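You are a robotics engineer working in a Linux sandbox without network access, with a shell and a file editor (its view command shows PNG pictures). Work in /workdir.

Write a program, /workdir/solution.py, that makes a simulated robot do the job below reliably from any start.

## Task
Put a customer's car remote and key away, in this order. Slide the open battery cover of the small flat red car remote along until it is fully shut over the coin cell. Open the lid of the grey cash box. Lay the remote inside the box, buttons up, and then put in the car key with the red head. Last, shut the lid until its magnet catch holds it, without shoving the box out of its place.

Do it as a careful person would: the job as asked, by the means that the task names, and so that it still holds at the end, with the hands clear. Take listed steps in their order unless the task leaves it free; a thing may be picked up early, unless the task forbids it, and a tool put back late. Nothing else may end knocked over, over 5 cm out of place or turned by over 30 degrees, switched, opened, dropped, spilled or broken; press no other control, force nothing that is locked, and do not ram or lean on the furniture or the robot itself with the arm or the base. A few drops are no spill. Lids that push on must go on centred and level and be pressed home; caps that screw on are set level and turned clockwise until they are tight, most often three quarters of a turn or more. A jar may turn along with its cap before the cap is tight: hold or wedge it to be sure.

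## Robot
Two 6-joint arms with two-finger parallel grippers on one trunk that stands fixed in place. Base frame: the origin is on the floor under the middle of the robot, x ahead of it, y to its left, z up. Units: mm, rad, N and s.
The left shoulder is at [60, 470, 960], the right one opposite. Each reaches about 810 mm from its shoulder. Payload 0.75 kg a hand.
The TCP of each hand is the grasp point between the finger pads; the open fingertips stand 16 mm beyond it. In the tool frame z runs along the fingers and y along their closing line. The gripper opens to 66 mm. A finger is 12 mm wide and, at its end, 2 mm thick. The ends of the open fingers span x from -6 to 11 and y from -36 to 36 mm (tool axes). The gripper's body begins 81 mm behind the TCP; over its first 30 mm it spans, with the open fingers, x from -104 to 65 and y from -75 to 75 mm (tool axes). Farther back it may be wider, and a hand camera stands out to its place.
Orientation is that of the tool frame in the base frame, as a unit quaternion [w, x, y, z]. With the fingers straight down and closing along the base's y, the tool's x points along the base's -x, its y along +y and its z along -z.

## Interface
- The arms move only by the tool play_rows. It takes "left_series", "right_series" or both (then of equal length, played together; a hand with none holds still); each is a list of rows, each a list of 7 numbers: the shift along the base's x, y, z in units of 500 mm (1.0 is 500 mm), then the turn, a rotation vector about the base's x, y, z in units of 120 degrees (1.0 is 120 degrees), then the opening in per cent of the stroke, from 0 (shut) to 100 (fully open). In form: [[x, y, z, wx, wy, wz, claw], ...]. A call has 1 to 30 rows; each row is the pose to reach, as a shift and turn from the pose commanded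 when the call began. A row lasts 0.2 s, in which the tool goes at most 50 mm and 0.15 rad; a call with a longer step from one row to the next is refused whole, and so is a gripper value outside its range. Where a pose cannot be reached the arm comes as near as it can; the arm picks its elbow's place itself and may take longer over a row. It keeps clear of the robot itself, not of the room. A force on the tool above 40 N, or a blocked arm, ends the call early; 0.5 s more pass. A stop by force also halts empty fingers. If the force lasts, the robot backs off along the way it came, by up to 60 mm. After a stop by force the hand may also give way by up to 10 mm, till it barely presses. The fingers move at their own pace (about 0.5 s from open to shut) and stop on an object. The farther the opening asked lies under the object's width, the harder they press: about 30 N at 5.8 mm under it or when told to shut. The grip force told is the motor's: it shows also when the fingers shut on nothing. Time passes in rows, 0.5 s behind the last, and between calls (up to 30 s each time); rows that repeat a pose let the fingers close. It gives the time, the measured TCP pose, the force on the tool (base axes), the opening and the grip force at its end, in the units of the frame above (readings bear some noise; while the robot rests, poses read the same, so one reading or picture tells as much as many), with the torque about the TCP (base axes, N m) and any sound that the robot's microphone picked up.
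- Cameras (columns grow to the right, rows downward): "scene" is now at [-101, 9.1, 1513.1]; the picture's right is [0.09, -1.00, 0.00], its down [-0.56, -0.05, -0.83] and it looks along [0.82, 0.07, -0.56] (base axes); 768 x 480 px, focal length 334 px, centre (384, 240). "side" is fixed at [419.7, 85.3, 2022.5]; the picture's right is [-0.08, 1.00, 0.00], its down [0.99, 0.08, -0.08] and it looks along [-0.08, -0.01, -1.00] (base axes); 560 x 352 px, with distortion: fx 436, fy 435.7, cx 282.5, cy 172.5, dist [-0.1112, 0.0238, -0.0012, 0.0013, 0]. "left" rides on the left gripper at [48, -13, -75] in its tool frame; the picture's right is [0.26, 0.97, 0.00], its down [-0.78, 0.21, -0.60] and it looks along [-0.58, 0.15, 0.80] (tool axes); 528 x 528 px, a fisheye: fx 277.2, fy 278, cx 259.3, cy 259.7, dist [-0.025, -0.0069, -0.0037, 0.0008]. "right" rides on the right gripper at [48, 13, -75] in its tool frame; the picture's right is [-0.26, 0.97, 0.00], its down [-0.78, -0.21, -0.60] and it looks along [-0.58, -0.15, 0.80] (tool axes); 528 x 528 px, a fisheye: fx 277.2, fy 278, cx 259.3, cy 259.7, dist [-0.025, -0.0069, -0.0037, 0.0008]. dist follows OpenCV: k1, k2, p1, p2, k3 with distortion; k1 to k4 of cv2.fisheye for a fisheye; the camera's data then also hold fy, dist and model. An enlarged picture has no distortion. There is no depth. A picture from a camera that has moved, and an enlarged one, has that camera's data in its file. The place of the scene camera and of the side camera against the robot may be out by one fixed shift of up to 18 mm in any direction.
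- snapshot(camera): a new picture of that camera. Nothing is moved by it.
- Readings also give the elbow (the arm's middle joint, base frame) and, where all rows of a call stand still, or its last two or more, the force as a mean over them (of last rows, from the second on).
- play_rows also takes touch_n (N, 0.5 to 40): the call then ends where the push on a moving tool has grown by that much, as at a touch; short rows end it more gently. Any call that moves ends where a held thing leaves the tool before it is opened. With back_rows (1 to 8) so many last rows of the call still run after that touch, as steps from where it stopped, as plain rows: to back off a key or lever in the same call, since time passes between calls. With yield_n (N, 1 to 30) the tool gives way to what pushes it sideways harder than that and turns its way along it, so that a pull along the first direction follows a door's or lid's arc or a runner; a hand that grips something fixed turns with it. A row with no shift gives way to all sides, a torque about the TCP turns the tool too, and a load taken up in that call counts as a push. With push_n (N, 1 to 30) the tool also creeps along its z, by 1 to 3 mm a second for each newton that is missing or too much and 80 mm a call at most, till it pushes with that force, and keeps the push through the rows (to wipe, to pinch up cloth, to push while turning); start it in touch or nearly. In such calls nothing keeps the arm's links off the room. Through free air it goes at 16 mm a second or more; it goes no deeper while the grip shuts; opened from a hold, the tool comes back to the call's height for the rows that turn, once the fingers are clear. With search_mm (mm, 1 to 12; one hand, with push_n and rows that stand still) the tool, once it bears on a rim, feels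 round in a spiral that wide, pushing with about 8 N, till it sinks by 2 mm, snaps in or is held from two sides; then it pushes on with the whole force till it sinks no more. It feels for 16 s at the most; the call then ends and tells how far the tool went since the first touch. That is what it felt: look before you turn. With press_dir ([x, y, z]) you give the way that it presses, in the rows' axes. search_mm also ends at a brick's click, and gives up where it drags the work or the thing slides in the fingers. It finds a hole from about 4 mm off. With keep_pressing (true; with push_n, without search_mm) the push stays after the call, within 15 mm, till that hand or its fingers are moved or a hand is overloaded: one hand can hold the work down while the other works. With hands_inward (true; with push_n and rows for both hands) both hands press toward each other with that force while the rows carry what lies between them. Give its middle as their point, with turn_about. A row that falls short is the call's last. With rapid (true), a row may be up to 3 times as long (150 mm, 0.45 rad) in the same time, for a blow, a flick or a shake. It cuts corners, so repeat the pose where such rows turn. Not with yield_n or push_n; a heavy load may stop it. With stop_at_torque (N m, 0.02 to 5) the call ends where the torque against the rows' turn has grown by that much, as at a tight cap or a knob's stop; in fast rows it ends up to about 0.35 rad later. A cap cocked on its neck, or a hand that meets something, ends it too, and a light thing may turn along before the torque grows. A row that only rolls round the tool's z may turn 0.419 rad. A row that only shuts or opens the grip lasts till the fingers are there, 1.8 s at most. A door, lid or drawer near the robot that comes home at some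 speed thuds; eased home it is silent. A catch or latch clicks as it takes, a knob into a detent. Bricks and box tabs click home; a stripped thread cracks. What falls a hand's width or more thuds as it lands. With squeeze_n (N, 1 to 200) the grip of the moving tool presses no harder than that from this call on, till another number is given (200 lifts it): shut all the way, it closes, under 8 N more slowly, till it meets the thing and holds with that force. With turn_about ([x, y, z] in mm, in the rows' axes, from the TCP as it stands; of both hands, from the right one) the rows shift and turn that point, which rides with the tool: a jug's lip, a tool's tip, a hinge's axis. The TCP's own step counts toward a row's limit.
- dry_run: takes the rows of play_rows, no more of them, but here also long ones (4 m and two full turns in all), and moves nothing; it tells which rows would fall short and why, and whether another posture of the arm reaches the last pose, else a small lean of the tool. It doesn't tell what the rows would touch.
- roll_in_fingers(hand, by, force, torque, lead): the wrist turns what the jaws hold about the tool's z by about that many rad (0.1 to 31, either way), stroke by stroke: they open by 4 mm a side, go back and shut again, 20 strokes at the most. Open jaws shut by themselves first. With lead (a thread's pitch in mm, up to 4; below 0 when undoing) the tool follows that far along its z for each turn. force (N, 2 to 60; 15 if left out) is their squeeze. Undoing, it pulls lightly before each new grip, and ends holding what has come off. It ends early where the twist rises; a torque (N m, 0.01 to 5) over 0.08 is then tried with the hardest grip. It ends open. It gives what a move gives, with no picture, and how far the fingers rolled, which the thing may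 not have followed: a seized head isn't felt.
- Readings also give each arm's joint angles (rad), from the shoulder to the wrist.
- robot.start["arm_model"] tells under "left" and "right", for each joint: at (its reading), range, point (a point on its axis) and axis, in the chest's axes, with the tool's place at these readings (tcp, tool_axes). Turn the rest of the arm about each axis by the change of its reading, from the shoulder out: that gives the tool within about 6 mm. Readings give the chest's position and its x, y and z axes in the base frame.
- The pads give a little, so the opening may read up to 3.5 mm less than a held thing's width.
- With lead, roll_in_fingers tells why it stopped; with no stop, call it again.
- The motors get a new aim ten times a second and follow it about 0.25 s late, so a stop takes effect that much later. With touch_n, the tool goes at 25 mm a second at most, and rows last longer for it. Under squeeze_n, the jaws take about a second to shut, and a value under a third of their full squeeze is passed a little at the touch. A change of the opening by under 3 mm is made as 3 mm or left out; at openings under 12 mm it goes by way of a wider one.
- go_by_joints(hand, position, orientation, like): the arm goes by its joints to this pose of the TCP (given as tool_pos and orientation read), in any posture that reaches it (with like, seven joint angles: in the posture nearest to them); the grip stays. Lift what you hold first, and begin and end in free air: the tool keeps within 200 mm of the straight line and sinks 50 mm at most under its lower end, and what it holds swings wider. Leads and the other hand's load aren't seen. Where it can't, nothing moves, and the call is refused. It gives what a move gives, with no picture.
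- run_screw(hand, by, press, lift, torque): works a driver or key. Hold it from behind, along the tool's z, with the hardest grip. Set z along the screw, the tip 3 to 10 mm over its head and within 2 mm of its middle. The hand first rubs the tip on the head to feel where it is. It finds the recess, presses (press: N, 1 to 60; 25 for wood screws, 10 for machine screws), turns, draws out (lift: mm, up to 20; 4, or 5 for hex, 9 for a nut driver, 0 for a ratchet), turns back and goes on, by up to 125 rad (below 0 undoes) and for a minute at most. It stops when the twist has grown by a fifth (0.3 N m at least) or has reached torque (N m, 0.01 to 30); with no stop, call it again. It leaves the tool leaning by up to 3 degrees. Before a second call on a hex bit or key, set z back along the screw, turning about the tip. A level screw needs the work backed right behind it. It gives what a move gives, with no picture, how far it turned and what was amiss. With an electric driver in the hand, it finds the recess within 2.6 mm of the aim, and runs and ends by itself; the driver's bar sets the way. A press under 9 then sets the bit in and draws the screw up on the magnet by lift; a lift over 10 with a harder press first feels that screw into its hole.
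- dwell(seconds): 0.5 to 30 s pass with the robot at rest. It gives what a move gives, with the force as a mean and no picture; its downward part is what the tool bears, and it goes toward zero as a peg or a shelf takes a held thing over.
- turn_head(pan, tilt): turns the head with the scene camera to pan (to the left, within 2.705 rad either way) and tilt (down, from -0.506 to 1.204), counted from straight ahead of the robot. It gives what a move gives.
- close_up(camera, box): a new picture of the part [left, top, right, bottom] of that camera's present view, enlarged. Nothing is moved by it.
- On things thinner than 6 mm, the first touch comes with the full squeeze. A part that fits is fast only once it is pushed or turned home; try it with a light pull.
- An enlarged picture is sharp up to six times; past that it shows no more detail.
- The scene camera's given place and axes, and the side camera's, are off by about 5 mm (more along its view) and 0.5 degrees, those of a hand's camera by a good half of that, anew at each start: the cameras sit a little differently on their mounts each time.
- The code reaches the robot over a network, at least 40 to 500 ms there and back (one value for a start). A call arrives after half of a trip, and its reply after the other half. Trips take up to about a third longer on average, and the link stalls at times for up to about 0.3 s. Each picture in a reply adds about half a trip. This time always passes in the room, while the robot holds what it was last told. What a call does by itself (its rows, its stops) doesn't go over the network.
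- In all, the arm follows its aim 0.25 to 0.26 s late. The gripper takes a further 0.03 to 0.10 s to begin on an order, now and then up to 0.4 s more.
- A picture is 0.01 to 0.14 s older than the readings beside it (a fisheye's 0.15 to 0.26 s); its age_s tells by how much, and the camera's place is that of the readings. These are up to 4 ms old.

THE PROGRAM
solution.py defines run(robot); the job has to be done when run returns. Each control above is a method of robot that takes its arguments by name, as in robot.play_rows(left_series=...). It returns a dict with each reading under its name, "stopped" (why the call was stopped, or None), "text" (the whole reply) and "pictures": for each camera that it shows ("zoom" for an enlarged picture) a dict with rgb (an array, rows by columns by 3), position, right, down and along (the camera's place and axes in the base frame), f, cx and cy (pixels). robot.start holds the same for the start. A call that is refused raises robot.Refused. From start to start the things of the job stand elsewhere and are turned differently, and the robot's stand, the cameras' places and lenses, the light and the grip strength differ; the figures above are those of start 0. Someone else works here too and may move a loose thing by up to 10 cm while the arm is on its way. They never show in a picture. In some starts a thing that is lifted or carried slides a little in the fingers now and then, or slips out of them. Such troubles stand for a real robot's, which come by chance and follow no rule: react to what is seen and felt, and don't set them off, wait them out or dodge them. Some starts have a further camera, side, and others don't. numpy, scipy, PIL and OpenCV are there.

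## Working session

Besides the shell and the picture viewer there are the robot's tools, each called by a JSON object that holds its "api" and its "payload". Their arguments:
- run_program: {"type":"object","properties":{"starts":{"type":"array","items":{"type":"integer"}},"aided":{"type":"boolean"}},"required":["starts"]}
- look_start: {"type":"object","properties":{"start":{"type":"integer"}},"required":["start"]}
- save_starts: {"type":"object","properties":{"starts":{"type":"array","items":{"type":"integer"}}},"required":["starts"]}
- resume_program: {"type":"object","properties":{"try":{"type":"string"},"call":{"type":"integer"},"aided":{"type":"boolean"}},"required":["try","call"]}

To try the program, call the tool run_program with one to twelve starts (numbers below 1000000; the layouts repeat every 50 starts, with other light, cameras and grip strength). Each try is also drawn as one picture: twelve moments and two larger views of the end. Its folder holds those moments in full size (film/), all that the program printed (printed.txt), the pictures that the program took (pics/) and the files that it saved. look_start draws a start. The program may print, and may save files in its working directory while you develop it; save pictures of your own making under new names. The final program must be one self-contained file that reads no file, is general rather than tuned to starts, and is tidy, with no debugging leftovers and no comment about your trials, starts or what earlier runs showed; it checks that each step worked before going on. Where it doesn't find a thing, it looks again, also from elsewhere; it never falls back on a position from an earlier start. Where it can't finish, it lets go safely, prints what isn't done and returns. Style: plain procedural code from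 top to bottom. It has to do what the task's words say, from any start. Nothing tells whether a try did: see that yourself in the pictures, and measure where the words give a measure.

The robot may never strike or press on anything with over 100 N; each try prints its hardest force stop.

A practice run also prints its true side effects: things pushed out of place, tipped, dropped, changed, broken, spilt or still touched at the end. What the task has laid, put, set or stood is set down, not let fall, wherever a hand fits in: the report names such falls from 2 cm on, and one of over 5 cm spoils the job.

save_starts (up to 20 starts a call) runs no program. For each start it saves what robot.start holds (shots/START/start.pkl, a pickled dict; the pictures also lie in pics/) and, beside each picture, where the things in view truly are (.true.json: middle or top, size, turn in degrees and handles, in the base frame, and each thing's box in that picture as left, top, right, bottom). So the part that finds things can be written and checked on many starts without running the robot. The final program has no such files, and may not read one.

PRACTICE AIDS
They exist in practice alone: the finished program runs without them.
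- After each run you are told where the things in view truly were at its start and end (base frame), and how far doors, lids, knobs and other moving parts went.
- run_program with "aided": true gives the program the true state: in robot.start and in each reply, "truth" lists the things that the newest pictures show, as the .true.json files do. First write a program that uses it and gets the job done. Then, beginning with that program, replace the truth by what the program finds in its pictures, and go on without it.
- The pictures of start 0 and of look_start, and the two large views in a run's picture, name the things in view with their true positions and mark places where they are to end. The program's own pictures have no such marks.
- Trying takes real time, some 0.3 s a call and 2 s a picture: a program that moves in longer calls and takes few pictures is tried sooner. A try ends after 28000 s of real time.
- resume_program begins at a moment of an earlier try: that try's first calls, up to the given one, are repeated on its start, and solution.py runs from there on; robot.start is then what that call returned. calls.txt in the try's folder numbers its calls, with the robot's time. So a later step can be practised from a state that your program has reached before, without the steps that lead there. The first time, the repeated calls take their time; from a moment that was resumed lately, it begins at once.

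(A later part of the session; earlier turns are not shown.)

{"api": "resume_program", "payload": {"try": "063_start99", "call": 79, "aided": true}}

```text
start 99: the program ran to its end; ended at 243 s after 64 calls; force stops 0; side effects: cash box was pushed out of place; picture: runs/066_start99/film.png
truly, at the start (base frame, mm): red car remote battery cover middle [386.0, -36.0, 894.0], slid to 24.0 (shut 0.0, open 24.0); cash box lid middle [496.0, 168.0, 956.0], turned to -0.0 degrees (shut 0.0, open 105.0); red car remote middle [385.0, -36.0, 886.0], turned 95.0 degrees; car key middle [464.0, 370.0, 883.0], turned 143.0 degrees; battery pack middle [520.0, -570.0, 906.0], turned -82.0 degrees; access card middle [497.0, -322.0, 883.0], turned -91.0 degrees; cash box middle [494.0, 168.0, 906.0], turned 88.0 degrees; battery pack middle [510.0, -680.0, 906.0], turned -95.0 degrees; red car remote unlock button middle [408.0, -25.0, 896.0], slid to -0.0 (shut 0.0, open 2.0); coin cell middle [363.0, -38.0, 890.0], turned 95.0 degrees; access card middle [563.0, -322.0, 883.0], turned -89.0 degrees; card tray middle [530.0, -270.0, 886.0], turned -90.0 degrees; red car remote lock button middle [410.0, -44.0, 896.0], slid to -0.0 (shut 0.0, open 2.0); access card middle [497.0, -218.0, 883.0], turned -91.0 degrees
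truly, at the end (base frame, mm): red car remote battery cover middle [362.0, -37.0, 894.0], slid to 0.0 (shut 0.0, open 24.0); cash box lid middle [447.0, 121.0, 956.0], turned to -0.0 degrees (shut 0.0, open 105.0); red car remote middle [385.0, -36.0, 886.0], turned 93.0 degrees; car key middle [464.0, 370.0, 883.0], turned 143.0 degrees; blister pack middle [451.0, 479.0, 884.0], turned -88.0 degrees; blister pack middle [450.0, 569.0, 884.0], turned -87.0 degrees; blister pack middle [451.0, 659.0, 884.0], turned -91.0 degrees; battery pack middle [520.0, -570.0, 906.0], turned -82.0 degrees; access card middle [497.0, -322.0, 883.0], turned -91.0 degrees; battery pack middle [510.0, -680.0, 906.0], turned -95.0 degrees; access card middle [563.0, -322.0, 883.0], turned -89.0 degrees; card tray middle [530.0, -270.0, 886.0], turned -90.0 degrees; access card middle [497.0, -218.0, 883.0], turned -91.0 degrees
truly, parts that move: red car remote battery cover slides from 0 (shut) to 24 (open) mm: 24 at the start, 0 to 24 on the way, 0 at the end; cash box lid turns from 0 (shut) to 105 (open) degrees: -0 at the start, -0 to 13.8 on the way, -0 at the end; red car remote unlock button slides from 0 (shut) to 2 (open) mm: -0 at the start, -0 to -0 on the way, -0 at the end; red car remote lock button slides from 0 (shut) to 2 (open) mm: -0 at the start, -0 to -0 on the way, -0 at the end; label printer print button slides from 0 (shut) to 2 (open) mm: -0 at the start, -0 to -0 on the way, -0 at the end; label printer lid turns from 0 (shut) to 100 (open) degrees: -0 at the start, -0 to -0 on the way, -0 at the end; heat sealer arm turns from 0 (shut) to 28 (open) degrees: -0 at the start, -0 to -0 on the way, -0 at the end; electronics bench cards drawer slides from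 0 (shut) to 330 (open) mm: 0 at the start, 0 to 0 on the way, 0 at the end
172 60 z76 lid 10.0 [ -5. -14.   0.]; 172 HEARD click; 186 80 z85 lid 13.5 [ -3. -11.   0.]; 186 HEARD click; 200 100 z94 lid 13.1 [-5. -8.  0.]; 200 HEARD click; 215 120 z98 lid 13.4 [ -6. -13.   0.]; 215 HEARD click; 229 HEARD click; 231 145 z103 lid -0.0 [-2. -2. -1.]
```

```bash
cd /workdir; ls; wc -l src/*; cat src/e_3lid.py
```

```text
__pycache__
dev
mk.sh
mkdev.sh
mkres.sh
pics
runs
shots
solution.py
src
start0
tab.py
v
  128 src/a_head.py
  290 src/b_arm.py
  352 src/c_see.py
  188 src/d_find.py
  235 src/e_1move.py
   61 src/e_2cover.py
  237 src/e_3lid.py
   35 src/e_4stow.py
   63 src/e_5job.py
 1589 total
# ---------------------------------------------------------------- the lid

def under_tab(tab, back, z, angle=0.0):
    """The pose with the lower fingertip at the wall under the tab, or so far back from there."""
    away = -tab.axes[..., 2] * (1, 1, 0) - 0.4 * EY
    return on_lid(vec(0, -BOX_Y + 2, z), angle) + tab.offset + back * away, tab.axes, 60


def tab_ways(hand):
    """The best ways to put a fingertip under either end of the lid's tab, one from each direction."""
    x, yaw, pitch, roll, flip = combinations((-25, 25), np.arange(-70, 71, 10) * DEG, vec(12, 20, 28) * DEG, (0, -0.35), (1, -1))
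    axes = about(2, yaw) @ about(0, -pitch) @ about(1, roll * np.sin(yaw)) @ tool_axes(EY, flip[:, None] * UP)
    offset = x[:, None] * EX + 30 * flip[:, None] * axes[..., 1] - np.clip(40 * axes[:, 1:2, 0], -5, 5) * axes[..., 0]
    tabs = SimpleNamespace(axes=axes, offset=offset)
    tips = [under_tab(tabs, *at)[0] for at in ((32, 100), (20, 44), (2, 44), (2, TAB_Z, AJAR))]
    q = joints_at(hand, "box", np.stack(tips, 1), axes[:, None])
    cost = path_cost(hand, q[:, :3], 60, blocks(), touching=96) + strain(q[:, 3]) / 2
    cost = varied(cost + 0.1 * (roll == 0) + yaw ** 4 + 8 * (pitch - 12 * DEG) + 0.7 * (x * axes[:, 0, 0] < 0))
    best = 12 * np.arange(len(cost) // 12) + cost.reshape(-1, 12).argmin(1)
    return [SimpleNamespace(x=x[i], axes=axes[i], offset=offset[i], q=q[i], cost=cost[i]) for i in best if cost[i] < cost.min() + 8]


def hold_ways(hand):
    """Ways to hold the box down at either end, each with its joint angles and its cost.

    The shut fingers slant toward the wall, rolled so that one corner of their tip can catch in the seam.
    """
    side, lean, flip = combinations((1, -1), np.arange(-40, 41, 10) * DEG, (1, -1))
    out, slant = side[:, None] * EX, 29 * DEG
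    along = -np.cos(slant) * (np.cos(lean)[:, None] * UP + np.sin(lean)[:, None] * np.cross(UP, out)) - np.sin(slant) * out
    axes = tool_axes(along, flip[:, None] * np.cross(out, along)) @ about(2, np.where(lean < 0, 12, -12) * DEG)
    point = BOX_X * out - 40 * EY - 5 * flip[:, None] * axes[..., 0]
    q = joints_at(hand, "box", np.stack([point + 135 * UP, point + 10 * out + 68 * UP, point + 50 * UP], 1), axes[:, None])
    cost = varied(path_cost(hand, q, 0, blocks(), touching=96) + 3 * lean ** 2 + 2 * (flip < 0))
    return [SimpleNamespace(point=point[i], out=out[i], axes=axes[i], q=q[i, 2], cost=cost[i])
            for i in np.flatnonzero(cost < cost.min() + 20)]


def astride(way, angle, width, depth=CAGE_DEPTH, below=0.0):
    """The pose with the fingers astride the lid's side edge, the lower one so far below its skirt."""
    side, flip, radius, yaw_shut, pitch_shut, yaw_open, pitch_open = way
    share = angle / LID_STOP
    yaw, pitch = yaw_shut + (yaw_open - yaw_shut) * share, pitch_shut + (pitch_open - pitch_shut) * share
    along = np.stack([-side * np.cos(yaw) * np.cos(pitch), np.sin(yaw) * np.cos(pitch), -np.sin(pitch)], -1)
    axes = tool_axes(along, np.multiply.outer(flip, UP))
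    edge = np.stack([side * BOX_X, HINGE[1] - radius, HINGE[2] - below + 0 * side], -1)
    tip = edge + along * depth / np.abs(along[..., :1]) + np.asarray(flip * width / 2)[..., None] * axes[..., 1]
    return on_lid(tip, angle), about(0, -angle) @ axes, width


def past_the_front(way, depth=CAGE_DEPTH):
    """The pose in which the fingers have slid forward along the lid's side edge and let it go."""
    return astride((*way[:2], 205 + 0 * way[2], *way[3:]), 13 * DEG, STROKE, depth)


def plan_swing(hand, tab=None):
    """The best way to take the lid's side edge between the fingers through its whole swing, and its cost.

    Ways in which the hand's camera faces the hinge see more of the box. Without a hand at the tab it is for shutting.
    """
    yaws, pitches = vec(-30, 0, 30) * DEG, vec(-20, 0, 20) * DEG
    ways = combinations((1, -1), (1, -1), (110, 140), yaws, vec(5 if tab else 15, 25) * DEG, yaws, pitches)
    poses = [astride(ways, 12 * DEG, STROKE, depth) if tab else past_the_front(ways, depth) for depth in (-50, 5)]
    poses += [astride(ways, angle * DEG, STROKE) for angle in (20, 40, 60, 80, 105)] + [astride(ways, LID_STOP, STROKE, -50)]
    poses += [(poses[-1][0] + 70 * UP, poses[-1][1])]
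    q = joints_at(hand, "box", np.stack([pose[0] for pose in poses], 1), np.stack([pose[1] for pose in poses], 1))
    cost = path_cost(hand, q, STROKE, blocks(without=("box",))) + np.sum(ways[3:] ** 2, 0) + 0.02 * (140 - ways[2])
    cost += 1.5 * (ways[0] * ways[1] < 0)
    if tab:
        cost += crowding(clearance(hand, q[:, :3], STROKE, [], tab.q[3]).min(-1))
    cost = varied(cost)
    return ways[:, np.argmin(cost)], cost.min()


def plan_opening():
    """The cost, the hand that holds the box and then swings the lid, and the ways to hold, lift and swing."""
    plans = []
    for hand in HANDS:
        holds, pairs = hold_ways(hand), []
        q = np.array([hold.q for hold in holds])
        for tab in tab_ways(OTHER[hand]):
            cost = [hold.cost + 3 * (hold.out[0] * tab.x < 0) for hold in holds]
            cost += sum(crowding(clearance(hand, q, 0, [], other)) for other in tab.q[[0, 1, 3]]) / 2
            pairs.append((tab.cost + cost.min(), holds[np.argmin(cost)], tab))
        for cost, hold, tab in sorted(pairs, key=lambda pair: pair[0])[:3]:
            swing, more = plan_swing(hand, tab)
            plans.append((cost + more, hand, hold, tab, swing))
    return min(plans, key=lambda plan: plan[0])


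def better_box_pose():
    """If the box has strayed or the hands can't get at the lid, a pose near its own place in which they can. Else None."""
    present, attempt, (home, home_axes) = S.things["box"], S.attempt, S.box_home
    S.attempt = 0
    best, least = None, plan_opening()[0] - DETOUR / 2 + 2 * DETOUR * (norm(present[0] - home) > 36)
    for (far, way), yaw in itertools.product(((0, 0), (30, -50), (30, 0), (30, 50)), (0, 12, -12, 24, -24)):
        if best is None and least < DETOUR:
            break
        S.things["box"] = (home - far * about(2, way * DEG)[:, 0], about(2, yaw * DEG) @ home_axes)
        if all(room_for(name, *present_pose(name))[0] > 6 for name in BLOCK):
            cost = plan_opening()[0] + 0.03 * far + 0.03 * abs(yaw)
            if cost < least:
                best, least = S.things["box"], cost
    S.things["box"], S.attempt = present, attempt
    return best


def meet_wall(hand, pose, inward, force):
    """Moves to a pose at a wall, and on by as much as the hand stayed short of it. Gives that extra shift."""
    move(hand, [pose], 3, force)
    extra = np.clip((pose[0] - in_frame(hand)[0]) @ inward, 0, 8) * inward
    if norm(extra) > 1:
        move(hand, [(pose[0] + extra, *pose[1:])], 3, force)
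    return extra


def hold_box(hand, hold):
    """Slides a fingertip down the lid's wall till it catches in the seam, and presses on the rim there."""
    def pose(out, z):
        return hold.point + out * hold.out + z * UP, hold.axes, 0

    if not arrive(hand, "box", *pose(0, 135)):
        return False
    move(hand, [pose(12, 95)], 12)
    for deeper in (0, 2, 4):
        move(hand, [pose(10, 72)], 12)
        sight(hand, "box")
        deeper += norm(meet_wall(hand, pose(-1 - deeper, 67), -hold.out, -hold.out))
        move(hand, [pose(-4 - deeper, 45)], 2, -2 * hold.out)
        tip = in_frame(hand)[0]
        move(hand, [(tip - 2 * hold.out, hold.axes, 0)], 0.4, -7 * hold.out - HOLD_FORCE * UP)
        if in_frame(hand)[0][2] > tip[2] - 10:
            return True
        shift(hand, 14 * hold.out + 10 * UP, 5)
    return False


def break_catch(hand, tab):
    """Flicks the tab up with a fingertip, so that the magnet lets go before the box can tip, and holds the lid ajar."""
    if not arrive(hand, "box", *under_tab(tab, 32, 100)):
        return False
    for stroke in np.minimum(vec(45, 60, 75, 90) + 12 * S.attempt, 130):
        move(hand, [under_tab(tab, 20, 44)], 12, NO_FORCE)
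        sight(hand, "box")
        move(hand, [under_tab(tab, 12, 40)], 4, NO_FORCE, 0)
        extra = meet_wall(hand, under_tab(tab, -1 - min(S.attempt, 2), 40), EY, NO_FORCE)
        flick = under_tab(tab, -3, 40 + stroke), under_tab(tab, -3, 88)
        move(hand, [(tip + extra, axes, width) for tip, axes, width in flick], 140, NO_FORCE, turn_step=1)
        if (in_frame(hand)[0] - tab.offset)[2] > TAB_Z + 14:
            tip, axes, width = under_tab(tab, -6, TAB_Z, AJAR)
            return move(hand, [(tip + extra, axes, width)], 5, 2 * UP)
        move(hand, [under_tab(tab, 2, 42)], 10, NO_FORCE)
    return False


def seen_ajar(hand):
    """The lid's angle if a box that is ajar fits the hand's picture better than a shut one, else 0."""
    picture = sight(hand, "box", 0, AJAR)
    if picture is None or best_fit(picture, *picture["pose"], SIGHTED, read_tip(hand), 0.0)[2] > picture["quality"]:
        return 0.0
    return picture["lid"]


def swing_lid(hand, way, start, end):
    """Swings the lid between the fingers, which close in on it while it is upright."""
    widths = ((40 * DEG, 70 * DEG), (STROKE, 48))
    return move(hand, [astride(way, a, np.interp(a, *widths)) for a in np.linspace(start, end, 12)], 8, NO_FORCE)


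def open_lid():
    """One hand holds the box down and the other frees the lid; then the first swings it open."""
    survey(("box", "remote", "key"))
    if S.lid:
        return True
    for _ in range(3):
        for name in ("remote", "key"):
            put_within_reach(name, stowing_cost(name))
        pose = better_box_pose()
        if pose is None:
            break
        move_box(*pose)
    _, hand, hold, tab, way = plan_opening()
    lifter, angle = OTHER[hand], 0.0
    if not hold_box(hand, hold):
        return False
    if break_catch(lifter, tab):
        stay(hand, 0, 3)
        shift(hand, 25 * hold.out + 30 * UP, 8)
        S.lid = AJAR
        tip, axes, _ = astride(way, AJAR, STROKE, -50)
        if arrive(hand, "box", tip + 50 * UP, axes, STROKE, AJAR):
            move(hand, [astride(way, AJAR, STROKE, -28, 13)], 12)
            angle = seen_ajar(hand)
        if angle < 12 * DEG:
            move(lifter, [under_tab(tab, 0, TAB_Z, AJAR / 2), under_tab(tab, 25, TAB_Z, AJAR / 2)], 5, NO_FORCE)
    if angle < 12 * DEG:
        S.lid = 0.0
        return False
    move(hand, [astride(way, angle, STROKE, -10, 13), astride(way, angle, STROKE, below=13)], 5, NO_FORCE)
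    move(hand, [astride(way, angle + 5 * DEG, STROKE)], 4, 3 * UP)
    shift(lifter, -60 * tab.axes[:, 2] * (1, 1, 0), 10)
    swing_lid(hand, way, angle + 5 * DEG, 100 * DEG)
    move(hand, [astride(way, LID_STOP, STROKE, below=18)], 5, NO_FORCE)
    move(hand, [astride(way, LID_STOP, STROKE, -50, 18)], 10, NO_FORCE)
    S.lid = LID_STOP
    shift(lifter, 60 * UP, 20)
    survey(("box",))
    return S.lid > 0


def shut_lid():
    """Swings the lid nearly shut on a finger, which stays clear of the rim, and slides that off for the catch to take it.

    The finger leaves by the front: drawn out sideways, its pad would hook the lid's skirt and drag the box.
    """
    survey(("box",))
    if S.lid:
        (way, _), hand = min(((plan_swing(hand), hand) for hand in HANDS), key=lambda plan: plan[0][1])
        tip, axes, _ = astride(way, LID_STOP, STROKE, -50, 18)
        if not arrive(hand, "box", tip + 70 * UP, axes, STROKE, LID_STOP):
            return False
        move(hand, [(tip, axes, STROKE)], 12)
        sight(hand, "box", 0, LID_STOP)
        move(hand, [astride(way, LID_STOP, STROKE, -20, 18), astride(way, LID_STOP, STROKE, below=18)], 8)
        swing_lid(hand, way, 98 * DEG, AJAR * 140 / way[2])
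        S.heard = ""
        move(hand, [past_the_front(way)], 5, UP)
        tip, axes, _ = past_the_front(way, -50)
        move(hand, [(tip + 20 * UP, axes, STROKE)], 12, NO_FORCE)
        survey(("box",))
        if S.lid or "click" in S.heard:
            return not S.lid
    pose = present_pose("box")
    plan = cheapest(presses("box"), way_costs("box", presses("box"), *pose, 0.0), *pose)
    return press_on("box", plan, 14) and shift(plan.hand, 60 * plan.away, 10)
```

```bash
cd /workdir; cat src/a_head.py src/b_arm.py
```

```text
"""Shut the remote's battery cover, lay remote and key in the cash box, shut the box.

Units are mm, rad and N. The pose of a hand is that of the point midway between its
fingertips. The pose of a thing is the middle of its underside and its axes.
"""
import itertools
import re
from types import SimpleNamespace

import cv2
import numpy as np
from scipy.ndimage import gaussian_filter, gaussian_filter1d, map_coordinates
from scipy.optimize import least_squares
from scipy.spatial.transform import Rotation

EX, EY, UP = np.eye(3)
DEG = np.pi / 180
NO_FORCE, NO_LOAD = np.zeros(3), np.zeros((0, 4))
HANDS = ("left", "right")
OTHER = {"left": "right", "right": "left"}

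# The arms. Joint angles are: swing, upper arm from upright, elbow, forearm roll, wrist, tool roll.
SHOULDER = {"left": np.array([60.0, 470, 960]), "right": np.array([60.0, -470, 960])}
UPPER_ARM, FOREARM, WRIST_TO_TCP = 305.9, 300.0, 200.0
JOINT_LOW = np.array([-2.9, -1.2, 0.3, -2.9, 0.25, -2.97])
JOINT_HIGH = np.array([2.9, 1.39, 2.75, 2.9, 2.12, 2.97])
STIFFNESS = np.array([150.0, 150, 270, 40, 40, 20]) * 1000
HOME = np.array([0.0, -0.14, 1.39, 0.0, 1.89, 0.0])
STROKE = 66.0

# A finger and the rest of the hand as balls (x, y, z, radius) in tool axes, from the fingertip.
FINGER_BALLS = np.array([
    (3.5, 1, -1.5, 1.5), (-3.5, 1, -1.5, 1.5), (4, 4, -15, 4.5), (-6, 4, -15, 4.5), (4, 8, -30, 8), (-8, 8, -30, 8),
    (10, 11, -50, 11), (-11, 11, -50, 11), (16, 13, -70, 12), (-16, 13, -70, 12), (11, 13, -88, 12), (-11, 13, -88, 12)])
HAND_BALLS = np.array(
    [(x, y, -109, 14) for x in (-12, 10) for y in (-62, -37, -12, 12, 37, 62)]
    + [(x, y, z, r) for x, z, r in ((54, -100, 13), (33, -104, 7), (-82, -150, 15), (-103, -139, 15)) for y in (-12, 12)]
    + [(-52, 0, -148, 16), (-3, 0, -145, 32), (-3, 0, -185, 32), (0, 0, -216, 35)], float)
FOREARM_BALLS = np.array([(50, 40), (100, 40), (150, 28), (200, 28), (250, 30), (300, 40)], float)

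# The bench and the things. The box's y points to its hinge, the remote's to its coin cell,
# the key's x along its blade from the middle of its head.
BENCH = 880.0
BOX_X, BOX_Y, RIM, LID_TOP, FLOOR = 125.0, 84.0, 53.5, 80.0, 4.0
HINGE = np.array([0.0, 86.5, 54.0])
LID_STOP = 105 * DEG
TAB_X, TAB_Z = 35.0, 56.0
LOCK, LOCK_RADIUS = np.array([0.0, -86, 31.5]), 10.8
HEIGHT = {"remote": 13.0, "key": 7.0}
WIDTH = {"remote": 40.0, "key": 26.0, "box": 9.0}
BLOCK = {"remote": ((0, -5, 9), (20, 45, 9)), "key": ((20, 0, 3.5), (39, 13, 3.5))}

# How the lid is worked: the press on the rim, the angle at which the hands take over from each other,
# and how far the fingers reach in past its side edge.
HOLD_FORCE, AJAR, CAGE_DEPTH = 16.0, 20 * DEG, 32.0

# The height to which things are lifted, how much lower than read they may hang on their way,
# and what a detour has to save in the costs of the plans.
CARRY, SAG, DETOUR = 78.0, 22.0, 6.0

# How far a thing may be shifted (mm) and turned (rad) against a hand's readings: at first, and once it has been sighted.
UNSIGHTED, SIGHTED = np.array([12, 12, 8, 0.05, 0.05, 0.07]), np.array([5, 5, 3, 0.025, 0.025, 0.04])

S = SimpleNamespace()


class Stuck(Exception):
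    """A step that can't be finished."""


# ---------------------------------------------------------------- geometry

def vec(*values):
    return np.array(values, float)


def norm(v):
    return np.linalg.norm(v, axis=-1)


def unit(v):
    return v / (norm(v)[..., None] + 1e-12)


def turn(rotvec):
    return Rotation.from_rotvec(rotvec).as_matrix()


def rotvec_of(axes):
    return Rotation.from_matrix(axes).as_rotvec()


def about(axis, angle):
    """Rotation matrices about the x, y or z axis (0, 1 or 2), for any shape of angle."""
    i, j = (axis + 1) % 3, (axis + 2) % 3
    m = np.zeros(np.shape(angle) + (3, 3))
    m[..., axis, axis] = 1
    m[..., i, i] = m[..., j, j] = np.cos(angle)
    m[..., j, i] = np.sin(angle)
    m[..., i, j] = -np.sin(angle)
    return m


def apply(axes, v):
    return (axes @ np.asarray(v, float)[..., None])[..., 0]


def tool_axes(along, closing):
    """Tool axes with the fingers along one direction, closing as near as can be along another."""
    z = unit(along)
    y = unit(closing - z * np.sum(z * closing, -1, keepdims=True))
    return np.stack(np.broadcast_arrays(np.cross(y, z), y, z), -1)


def yaw_of(axes):
    return np.arctan2(axes[1, 0] - axes[0, 1], axes[0, 0] + axes[1, 1])


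def on_lid(points, angle):
    """Where points of the shut lid lie in the box's frame with the lid opened by angle."""
    return HINGE + apply(about(0, -np.asarray(angle)), np.asarray(points, float) - HINGE)


def combinations(*choices):
    """One array for each of the choices, which together run through all combinations."""
    return np.array(list(itertools.product(*choices)), float).T


# ---------------------------------------------------------------- moving the arms

def joints_for(hand, tip, axes):
    """Joint angles for fingertip poses; where one is out of reach the elbow comes out straight."""
    wrist = tip - apply(axes, S.tip[hand] + WRIST_TO_TCP * UP) - SHOULDER[hand]
    swing = np.arctan2(wrist[..., 1], wrist[..., 0])
    lean = np.arctan2(norm(wrist[..., :2]), wrist[..., 2])
    d = np.clip(norm(wrist), 10, UPPER_ARM + FOREARM - 0.05)
    upper = lean - np.arccos((UPPER_ARM ** 2 + d * d - FOREARM ** 2) / (2 * UPPER_ARM * d))
    lower = lean + np.arccos((FOREARM ** 2 + d * d - UPPER_ARM ** 2) / (2 * FOREARM * d))
    m = about(1, -lower) @ about(2, -swing) @ axes
    return np.stack([swing, upper, lower - upper, np.arctan2(m[..., 1, 2], m[..., 0, 2]),
                     np.arccos(np.clip(m[..., 2, 2], -1, 1)), np.arctan2(m[..., 2, 1], -m[..., 2, 0])], -1)


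def links(hand, q):
    """Elbow, wrist and tool axes at these joint angles."""
    base = about(2, q[..., 0])
    lower = base @ about(1, q[..., 1] + q[..., 2])
    elbow = SHOULDER[hand] + UPPER_ARM * (base @ about(1, q[..., 1]))[..., 2]
    return elbow, elbow + FOREARM * lower[..., 2], lower @ about(2, q[..., 3]) @ about(1, q[..., 4]) @ about(2, q[..., 5])


def pose_at(hand, q):
    _, wrist, axes = links(hand, q)
    return wrist + apply(axes, S.tip[hand] + WRIST_TO_TCP * UP), axes


def tcp_pose(hand, tip, axes):
    return tip - axes @ S.tip[hand], axes


def read_pose(hand):
    w, x, y, z = S.reply[hand + "_orientation"]
    axes = Rotation.from_quat([x, y, z, w]).as_matrix()
    return vec(*S.reply[hand + "_tool_pos"]) + axes @ S.tip[hand], axes


def read_tip(hand):
    return read_pose(hand)[0]


def read_joints(hand):
    return joints_for(hand, *read_pose(hand))


def read_width(hand):
    return S.reply[hand + "_width"]


def between(start, goals, step, turn_step):
    """Poses (tip, axes, opening) through the goals, no farther apart than the steps."""
    poses = []
    for goal in goals:
        (p, axes, width), (p2, axes2, width2) = start, goal
        w = rotvec_of(axes2 @ axes.T)
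        n = int(max(norm(p2 - p) / step, norm(w) / turn_step)) + 1
        poses += [(p + (p2 - p) * k, turn(w * k) @ axes, width + (width2 - width) * k) for k in np.arange(1, n + 1) / n]
        start = goal
    return poses


def play(hand, joints, widths, hold, rapid):
    """Commands these joint angles and openings, one a row. False if the robot stopped early."""
    pace = 3 if rapid else 1
    poses = between(S.command[hand], zip(*tcp_pose(hand, *pose_at(hand, joints)), widths), 48 * pace, 0.145 * pace)
    poses += poses[-1:] * hold
    while poses:
        p0, axes0, _ = begun = S.command[hand]
        count = 1
        while count < min(30, len(poses)) and norm(rotvec_of(poses[count][1] @ axes0.T)) < 2:
            count += 1
        part, poses = poses[:count], poses[count:]
        rows = [np.r_[(p - p0) / 500, rotvec_of(a @ axes0.T) / (120 * DEG), min(100 * w / STROKE, 100) * (w > 12)].tolist()
                for p, a, w in part]
        S.reply = S.robot.play_rows(**{hand + "_series": rows}, rapid=rapid)
        S.heard += " " + str(S.reply.get("heard"))
        S.command[hand] = part[-1]
        short = re.search(r"out of reach.*?row (\d+).*?short by ([\d.]+) mm", S.reply["text"])
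        if S.reply["stopped"] and "commanded pose" in S.reply["stopped"]:
            for each in HANDS:
                S.command[each], S.force[each] = (*tcp_pose(each, *read_pose(each)), S.command[each][2]), NO_FORCE
            return False
        if short:
            last, (p, axes, width) = ([begun] + part)[int(short[1]) - 1:int(short[1]) + 1]
            S.command[hand] = (p - float(short[2]) * unit(p - last[0]), axes, width)
            return False
    return True


def give(hand, q, force):
    """How far the soft joints must be commanded past q for the fingertips to push with force."""
    moved = pose_at(hand, q[..., None, :] + 1e-4 * np.eye(6))[0] - pose_at(hand, q)[0][..., None, :]
    return apply(moved / 1e-4, force) / STIFFNESS


def learn_lag(hand, before, command, direction, moving):
    """Updates each joint's sag and friction from where it came to rest (a Kalman step)."""
    lag, spread = S.lag[hand]
    now = read_joints(hand)
    travelled = np.abs(now - before)
    for j in range(6):
        spread[j] += np.diag([(0.01 * travelled[[1, 2, 4, j]].sum()) ** 2 + 1e-7, 1e-7])
        if moving[j] and direction[j] * (now[j] - before[j]) > 0.006:
            h = vec(1, -direction[j])
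            gain = spread[j] @ h / (h @ spread[j] @ h + 2e-6)
            lag[j] += gain * np.clip(now[j] - command[j] - h @ lag[j], -0.015, 0.015)
            spread[j] -= np.outer(gain, h @ spread[j])


def follow(hand, joints, widths, force=None, hold=1, rapid=False):
    """Runs through joint angles, commanding past them for sag, friction and the force wanted.

    Without a force the move is taken to be through free air, and the lag is learnt from it.
    """
    lag = S.lag[hand][0]
    before = read_joints(hand)
    joints = np.unwrap(np.vstack([before, joints]), axis=0)[1:]
    change = joints - np.vstack([before, before, before, joints])[:len(joints)]
    direction = np.sign(change) * (np.abs(change) > 0.001)
    wanted = NO_FORCE if force is None else force
    share = np.minimum(np.arange(1, len(joints) + 1) / min(len(joints), 4), 1)[:, None]
    forces = S.force[hand] + (wanted - S.force[hand]) * share
    command = joints - lag[:, 0] + direction * lag[:, 1] + give(hand, joints, forces)
    command = np.clip(command, JOINT_LOW - (0, 0, 0.18, 0.1, 0.2, 0.06), JOINT_HIGH + (0, 0.02, 0.05, 0.1, 0.06, 0.06))
    S.force[hand] = wanted
    done = play(hand, command, widths, hold, rapid)
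    if done and force is None:
        learn_lag(hand, before, command[-1], direction[-1], np.abs(change[-1]) > 0.006)
    return done


def in_frame(hand):
    """The pose of a hand in the frame of the thing that it works on."""
    (place, frame), (tip, axes) = S.frame[hand], read_pose(hand)
    return (tip - place) @ frame, frame.T @ S.tilt[hand].T @ axes


def move(hand, goals, step, force=None, hold=1, turn_step=0.09):
    """Moves the fingertips in straight lines through goals (tip, axes, opening), step mm a row.

    Goals and force are given in the frame of the thing that the hand works on.
    """
    (place, frame), S.worked = S.frame[hand], True
    start = (*read_pose(hand), S.command[hand][2])
    goals = [(place + frame @ tip, S.tilt[hand] @ frame @ axes, width) for tip, axes, width in goals]
    tips, axes, widths = map(np.array, zip(*between(start, goals, step, turn_step)))
    return follow(hand, joints_for(hand, tips, axes), widths, None if force is None else frame @ force, hold, step > 50)


def stay(hand, width, rows, force=NO_FORCE):
    """Keeps the fingertips where they are, with the joints relaxed, while opening and force change."""
    widths = np.linspace(S.command[hand][2], width, rows + 1)[1:]
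    return follow(hand, np.tile(read_joints(hand), (rows, 1)), widths, S.frame[hand][1] @ force, 2)


def grip(hand, width, rows):
    """Changes the opening alone."""
    place, axes, before = S.command[hand]
    joints = joints_for(hand, place + axes @ S.tip[hand], axes)
    return play(hand, np.tile(joints, (rows, 1)), np.linspace(before, width, rows + 1)[1:], 2, False)


def shift(hand, by, step):
    """Moves the fingertips by a vector from where they are, out of whatever they touch."""
    tip, axes = in_frame(hand)
    return move(hand, [(tip + by, axes, S.command[hand][2])], step, NO_FORCE)


# ---------------------------------------------------------------- keeping clear

def arm_balls(hand, q, width):
    """Middles and radii of the balls that make up an arm, and how far each lies behind the fingertips."""
    elbow, wrist, axes = links(hand, q)
    balls = np.vstack([FINGER_BALLS, FINGER_BALLS * [1, -1, 1, 1], HAND_BALLS, S.load[hand]])
    side = np.r_[np.repeat([0.5, -0.5], len(FINGER_BALLS)), np.zeros(len(balls) - 2 * len(FINGER_BALLS))]
    local = balls[:, :3] + np.asarray(width)[..., None, None] * side[:, None] * EY + S.tip[hand] + WRIST_TO_TCP * UP
    middles = wrist[..., None, :] + local @ np.swapaxes(axes, -1, -2)
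    forearm = wrist[..., None, :] + FOREARM_BALLS[:, :1] * unit(elbow - wrist)[..., None, :]
    return (np.concatenate([middles, forearm], -2), np.r_[balls[:, 3], FOREARM_BALLS[:, 1]],
            np.r_[np.abs(balls[:, 2]), np.full(len(FOREARM_BALLS), 216.0)])


def blocks(lid=None, without=()):
    """What stands on the bench as blocks (middle, axes, half size), with the lid at this angle."""
    lid = S.lid if lid is None else lid
    found = [(vec(1000, 0, BENCH), np.eye(3), vec(290, 2000, 110))]
    for name, (place, axes) in S.things.items():
        if name in without:
            continue
        if name != "box":
            found.append((place + axes @ BLOCK[name][0], axes, vec(*BLOCK[name][1])))
            continue
        for side in (1, -1):
            found.append((place + axes @ vec(side * (BOX_X - 4), 0, RIM / 2), axes, vec(4, BOX_Y, RIM / 2)))
            found.append((place + axes @ vec(0, side * (BOX_Y - 4), RIM / 2), axes, vec(BOX_X, 4, RIM / 2)))
        for middle, half in (((0, 0, 67), (BOX_X, BOX_Y, 13)), ((0, 0, 85), (54, 4, 5)), ((0, -87, 60), (TAB_X, 4, 4))):
            found.append((place + axes @ on_lid(middle, lid), axes @ about(0, -lid), vec(*half)))
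    return found


def gap_to(points, obstacles):
    gap = np.full(points.shape[:-1], np.inf)
    for middle, axes, half in obstacles:
        beyond = np.abs((points - middle) @ axes) - half
        gap = np.minimum(gap, norm(np.maximum(beyond, 0)) + np.minimum(beyond.max(-1), 0))
    return gap


def clearance(hand, q, width, obstacles, other=None, touching=0.0):
    """The least gap round the arm, as a share of the gap that each of its parts should keep.

    The last touching mm of the fingers are left out; other is the other arm's joint angles.
    """
    middles, radii, behind = arm_balls(hand, q, width)
    gap = gap_to(middles, obstacles) - radii
    if other is not None:
        theirs, their_radii, _ = arm_balls(OTHER[hand], other, STROKE / 2)
        apart = np.sum(middles ** 2, -1)[..., None] - 2 * middles @ theirs.T + np.sum(theirs ** 2, -1)
        gap = np.minimum(gap, (np.sqrt(np.maximum(apart, 0)) - their_radii).min(-1) - radii - 12)
    above = middles[..., 2] - radii - BENCH - np.where(behind > 80, 6, -3)
    return (np.minimum(gap, above) / (3 + 0.09 * behind))[..., behind > touching].min(-1)


def strain(q):
    """A cost for joint angles near their limits and for a stretched arm, very high past the limits."""
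    inside = np.minimum(q - JOINT_LOW, JOINT_HIGH - q)
    cost = np.sum(np.maximum(0.3 - inside, 0) ** 2, -1) * 12 + np.maximum(1.1 - q[..., 2], 0) ** 2 * 8
    return cost + 100 * np.sum((inside < 0) * (1 - inside), -1)


def crowding(clear):
    """A cost for a small clearance, very high where the arm may well touch."""
    return np.maximum(1.6 - clear, 0) ** 2 * 2 + 100 * (clear < 0.3)


def joints_at(hand, name, tips, axes):
    """Joint angles for poses given in a thing's frame."""
    place, frame = S.things[name]
    return joints_for(hand, place + tips @ frame.T, frame @ axes)


def path_cost(hand, q, width, obstacles, other=None, touching=0.0):
    """Cost of runs of joint angles; the last but one axis runs along each."""
    cost = strain(q).max(-1) + 100 * (np.abs(np.diff(q, axis=-2)).max((-1, -2)) > 1.2)
    worth = cost < cost.min() + 30
    width = np.broadcast_to(width, q.shape[:-1])
    cost[worth] += crowding(clearance(hand, q[worth], width[worth], obstacles, other, touching).min(-1))
    cost[~worth] += 100
    return cost


def varied(cost):
    """Costs with some chance added after a failed attempt, so that the next goes another way."""
    return cost + S.chance.random(np.shape(cost)) * min(S.attempt, 4)


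def travel(hand, goal, width, obstacles=None):
    """Takes a hand through free air to these joint angles, bulging its way as far as is needed to keep clear."""
    start = read_joints(hand)
    swing, rise, draw, abrupt = combinations((0, -0.3, 0.3), (0, 0.1, 0.2, 0.35, 0.55, 0.8), (0, 0.3, 0.7), (2.5, 6))
    bulge = np.column_stack([swing, -rise - draw / 2, draw, 0 * draw, 0 * draw, 0 * draw])
    t = np.linspace(0, 1, 25)
    progress = np.clip(0.5 + (t - 0.5) * (1 + abrupt[:, None] / 20), 0, 1)
    ways = start + progress[..., None] * (goal - start) + np.minimum(abrupt[:, None] * np.minimum(t, 1 - t), 1)[..., None] * bulge[:, None]
    clear = clearance(hand, ways, width, obstacles or blocks(), read_joints(OTHER[hand]))
    crowded = np.maximum(np.minimum(3, np.minimum(clear[:, :1] + 12 * t, clear[:, -1:] + 12 * (1 - t))) - clear, 0) ** 2
    inside = np.all((ways[..., :3] > JOINT_LOW[:3]) & (ways[..., :3] < JOINT_HIGH[:3]) | (bulge[:, None, :3] == 0), (1, 2))
    way = ways[np.argmin(crowded.max(1) + 2 * rise + np.abs(swing) + draw + 100 * ~inside)]
    rows = np.r_[0, np.cumsum(np.max(np.abs(np.diff(way, axis=0)) / vec(0.07, 0.07, 0.09, 0.13, 0.13, 0.14), 1) + 1e-6)]
    at = np.linspace(0, rows[-1], int(rows[-1] * (1.6 if len(S.load[hand]) else 1)) + 3)[1:]
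    joints = np.column_stack([np.interp(at, rows, q) for q in way.T])
    return follow(hand, joints, np.linspace(S.command[hand][2], width, len(joints)), hold=2)


def go_home(hand):
    """Takes a hand out of the way, clear of the lid whether that is open or shut."""
    if np.abs(read_joints(hand) - HOME).max() > 0.1:
        travel(hand, HOME, STROKE, blocks() + blocks(0.0 if S.lid else None))
    tip, axes = pose_at(hand, HOME)
    if 25 < norm(read_tip(hand) - tip) < 120:
        place, (x, y, z, w) = tcp_pose(hand, tip, axes)[0], Rotation.from_matrix(axes).as_quat().tolist()
        S.reply = S.robot.go_by_joints(hand=hand, position=place.tolist(), orientation=[w, x, y, z])
        S.command[hand] = (place, axes, S.command[hand][2])


def approach(hand, name, tip, axes, width):
    """Travels to a pose in a thing's frame, and makes that the thing which the hand works on."""
    S.frame[hand], S.tilt[hand] = S.things[name], np.eye(3)
    return travel(hand, joints_at(hand, name, tip, axes), width)
```

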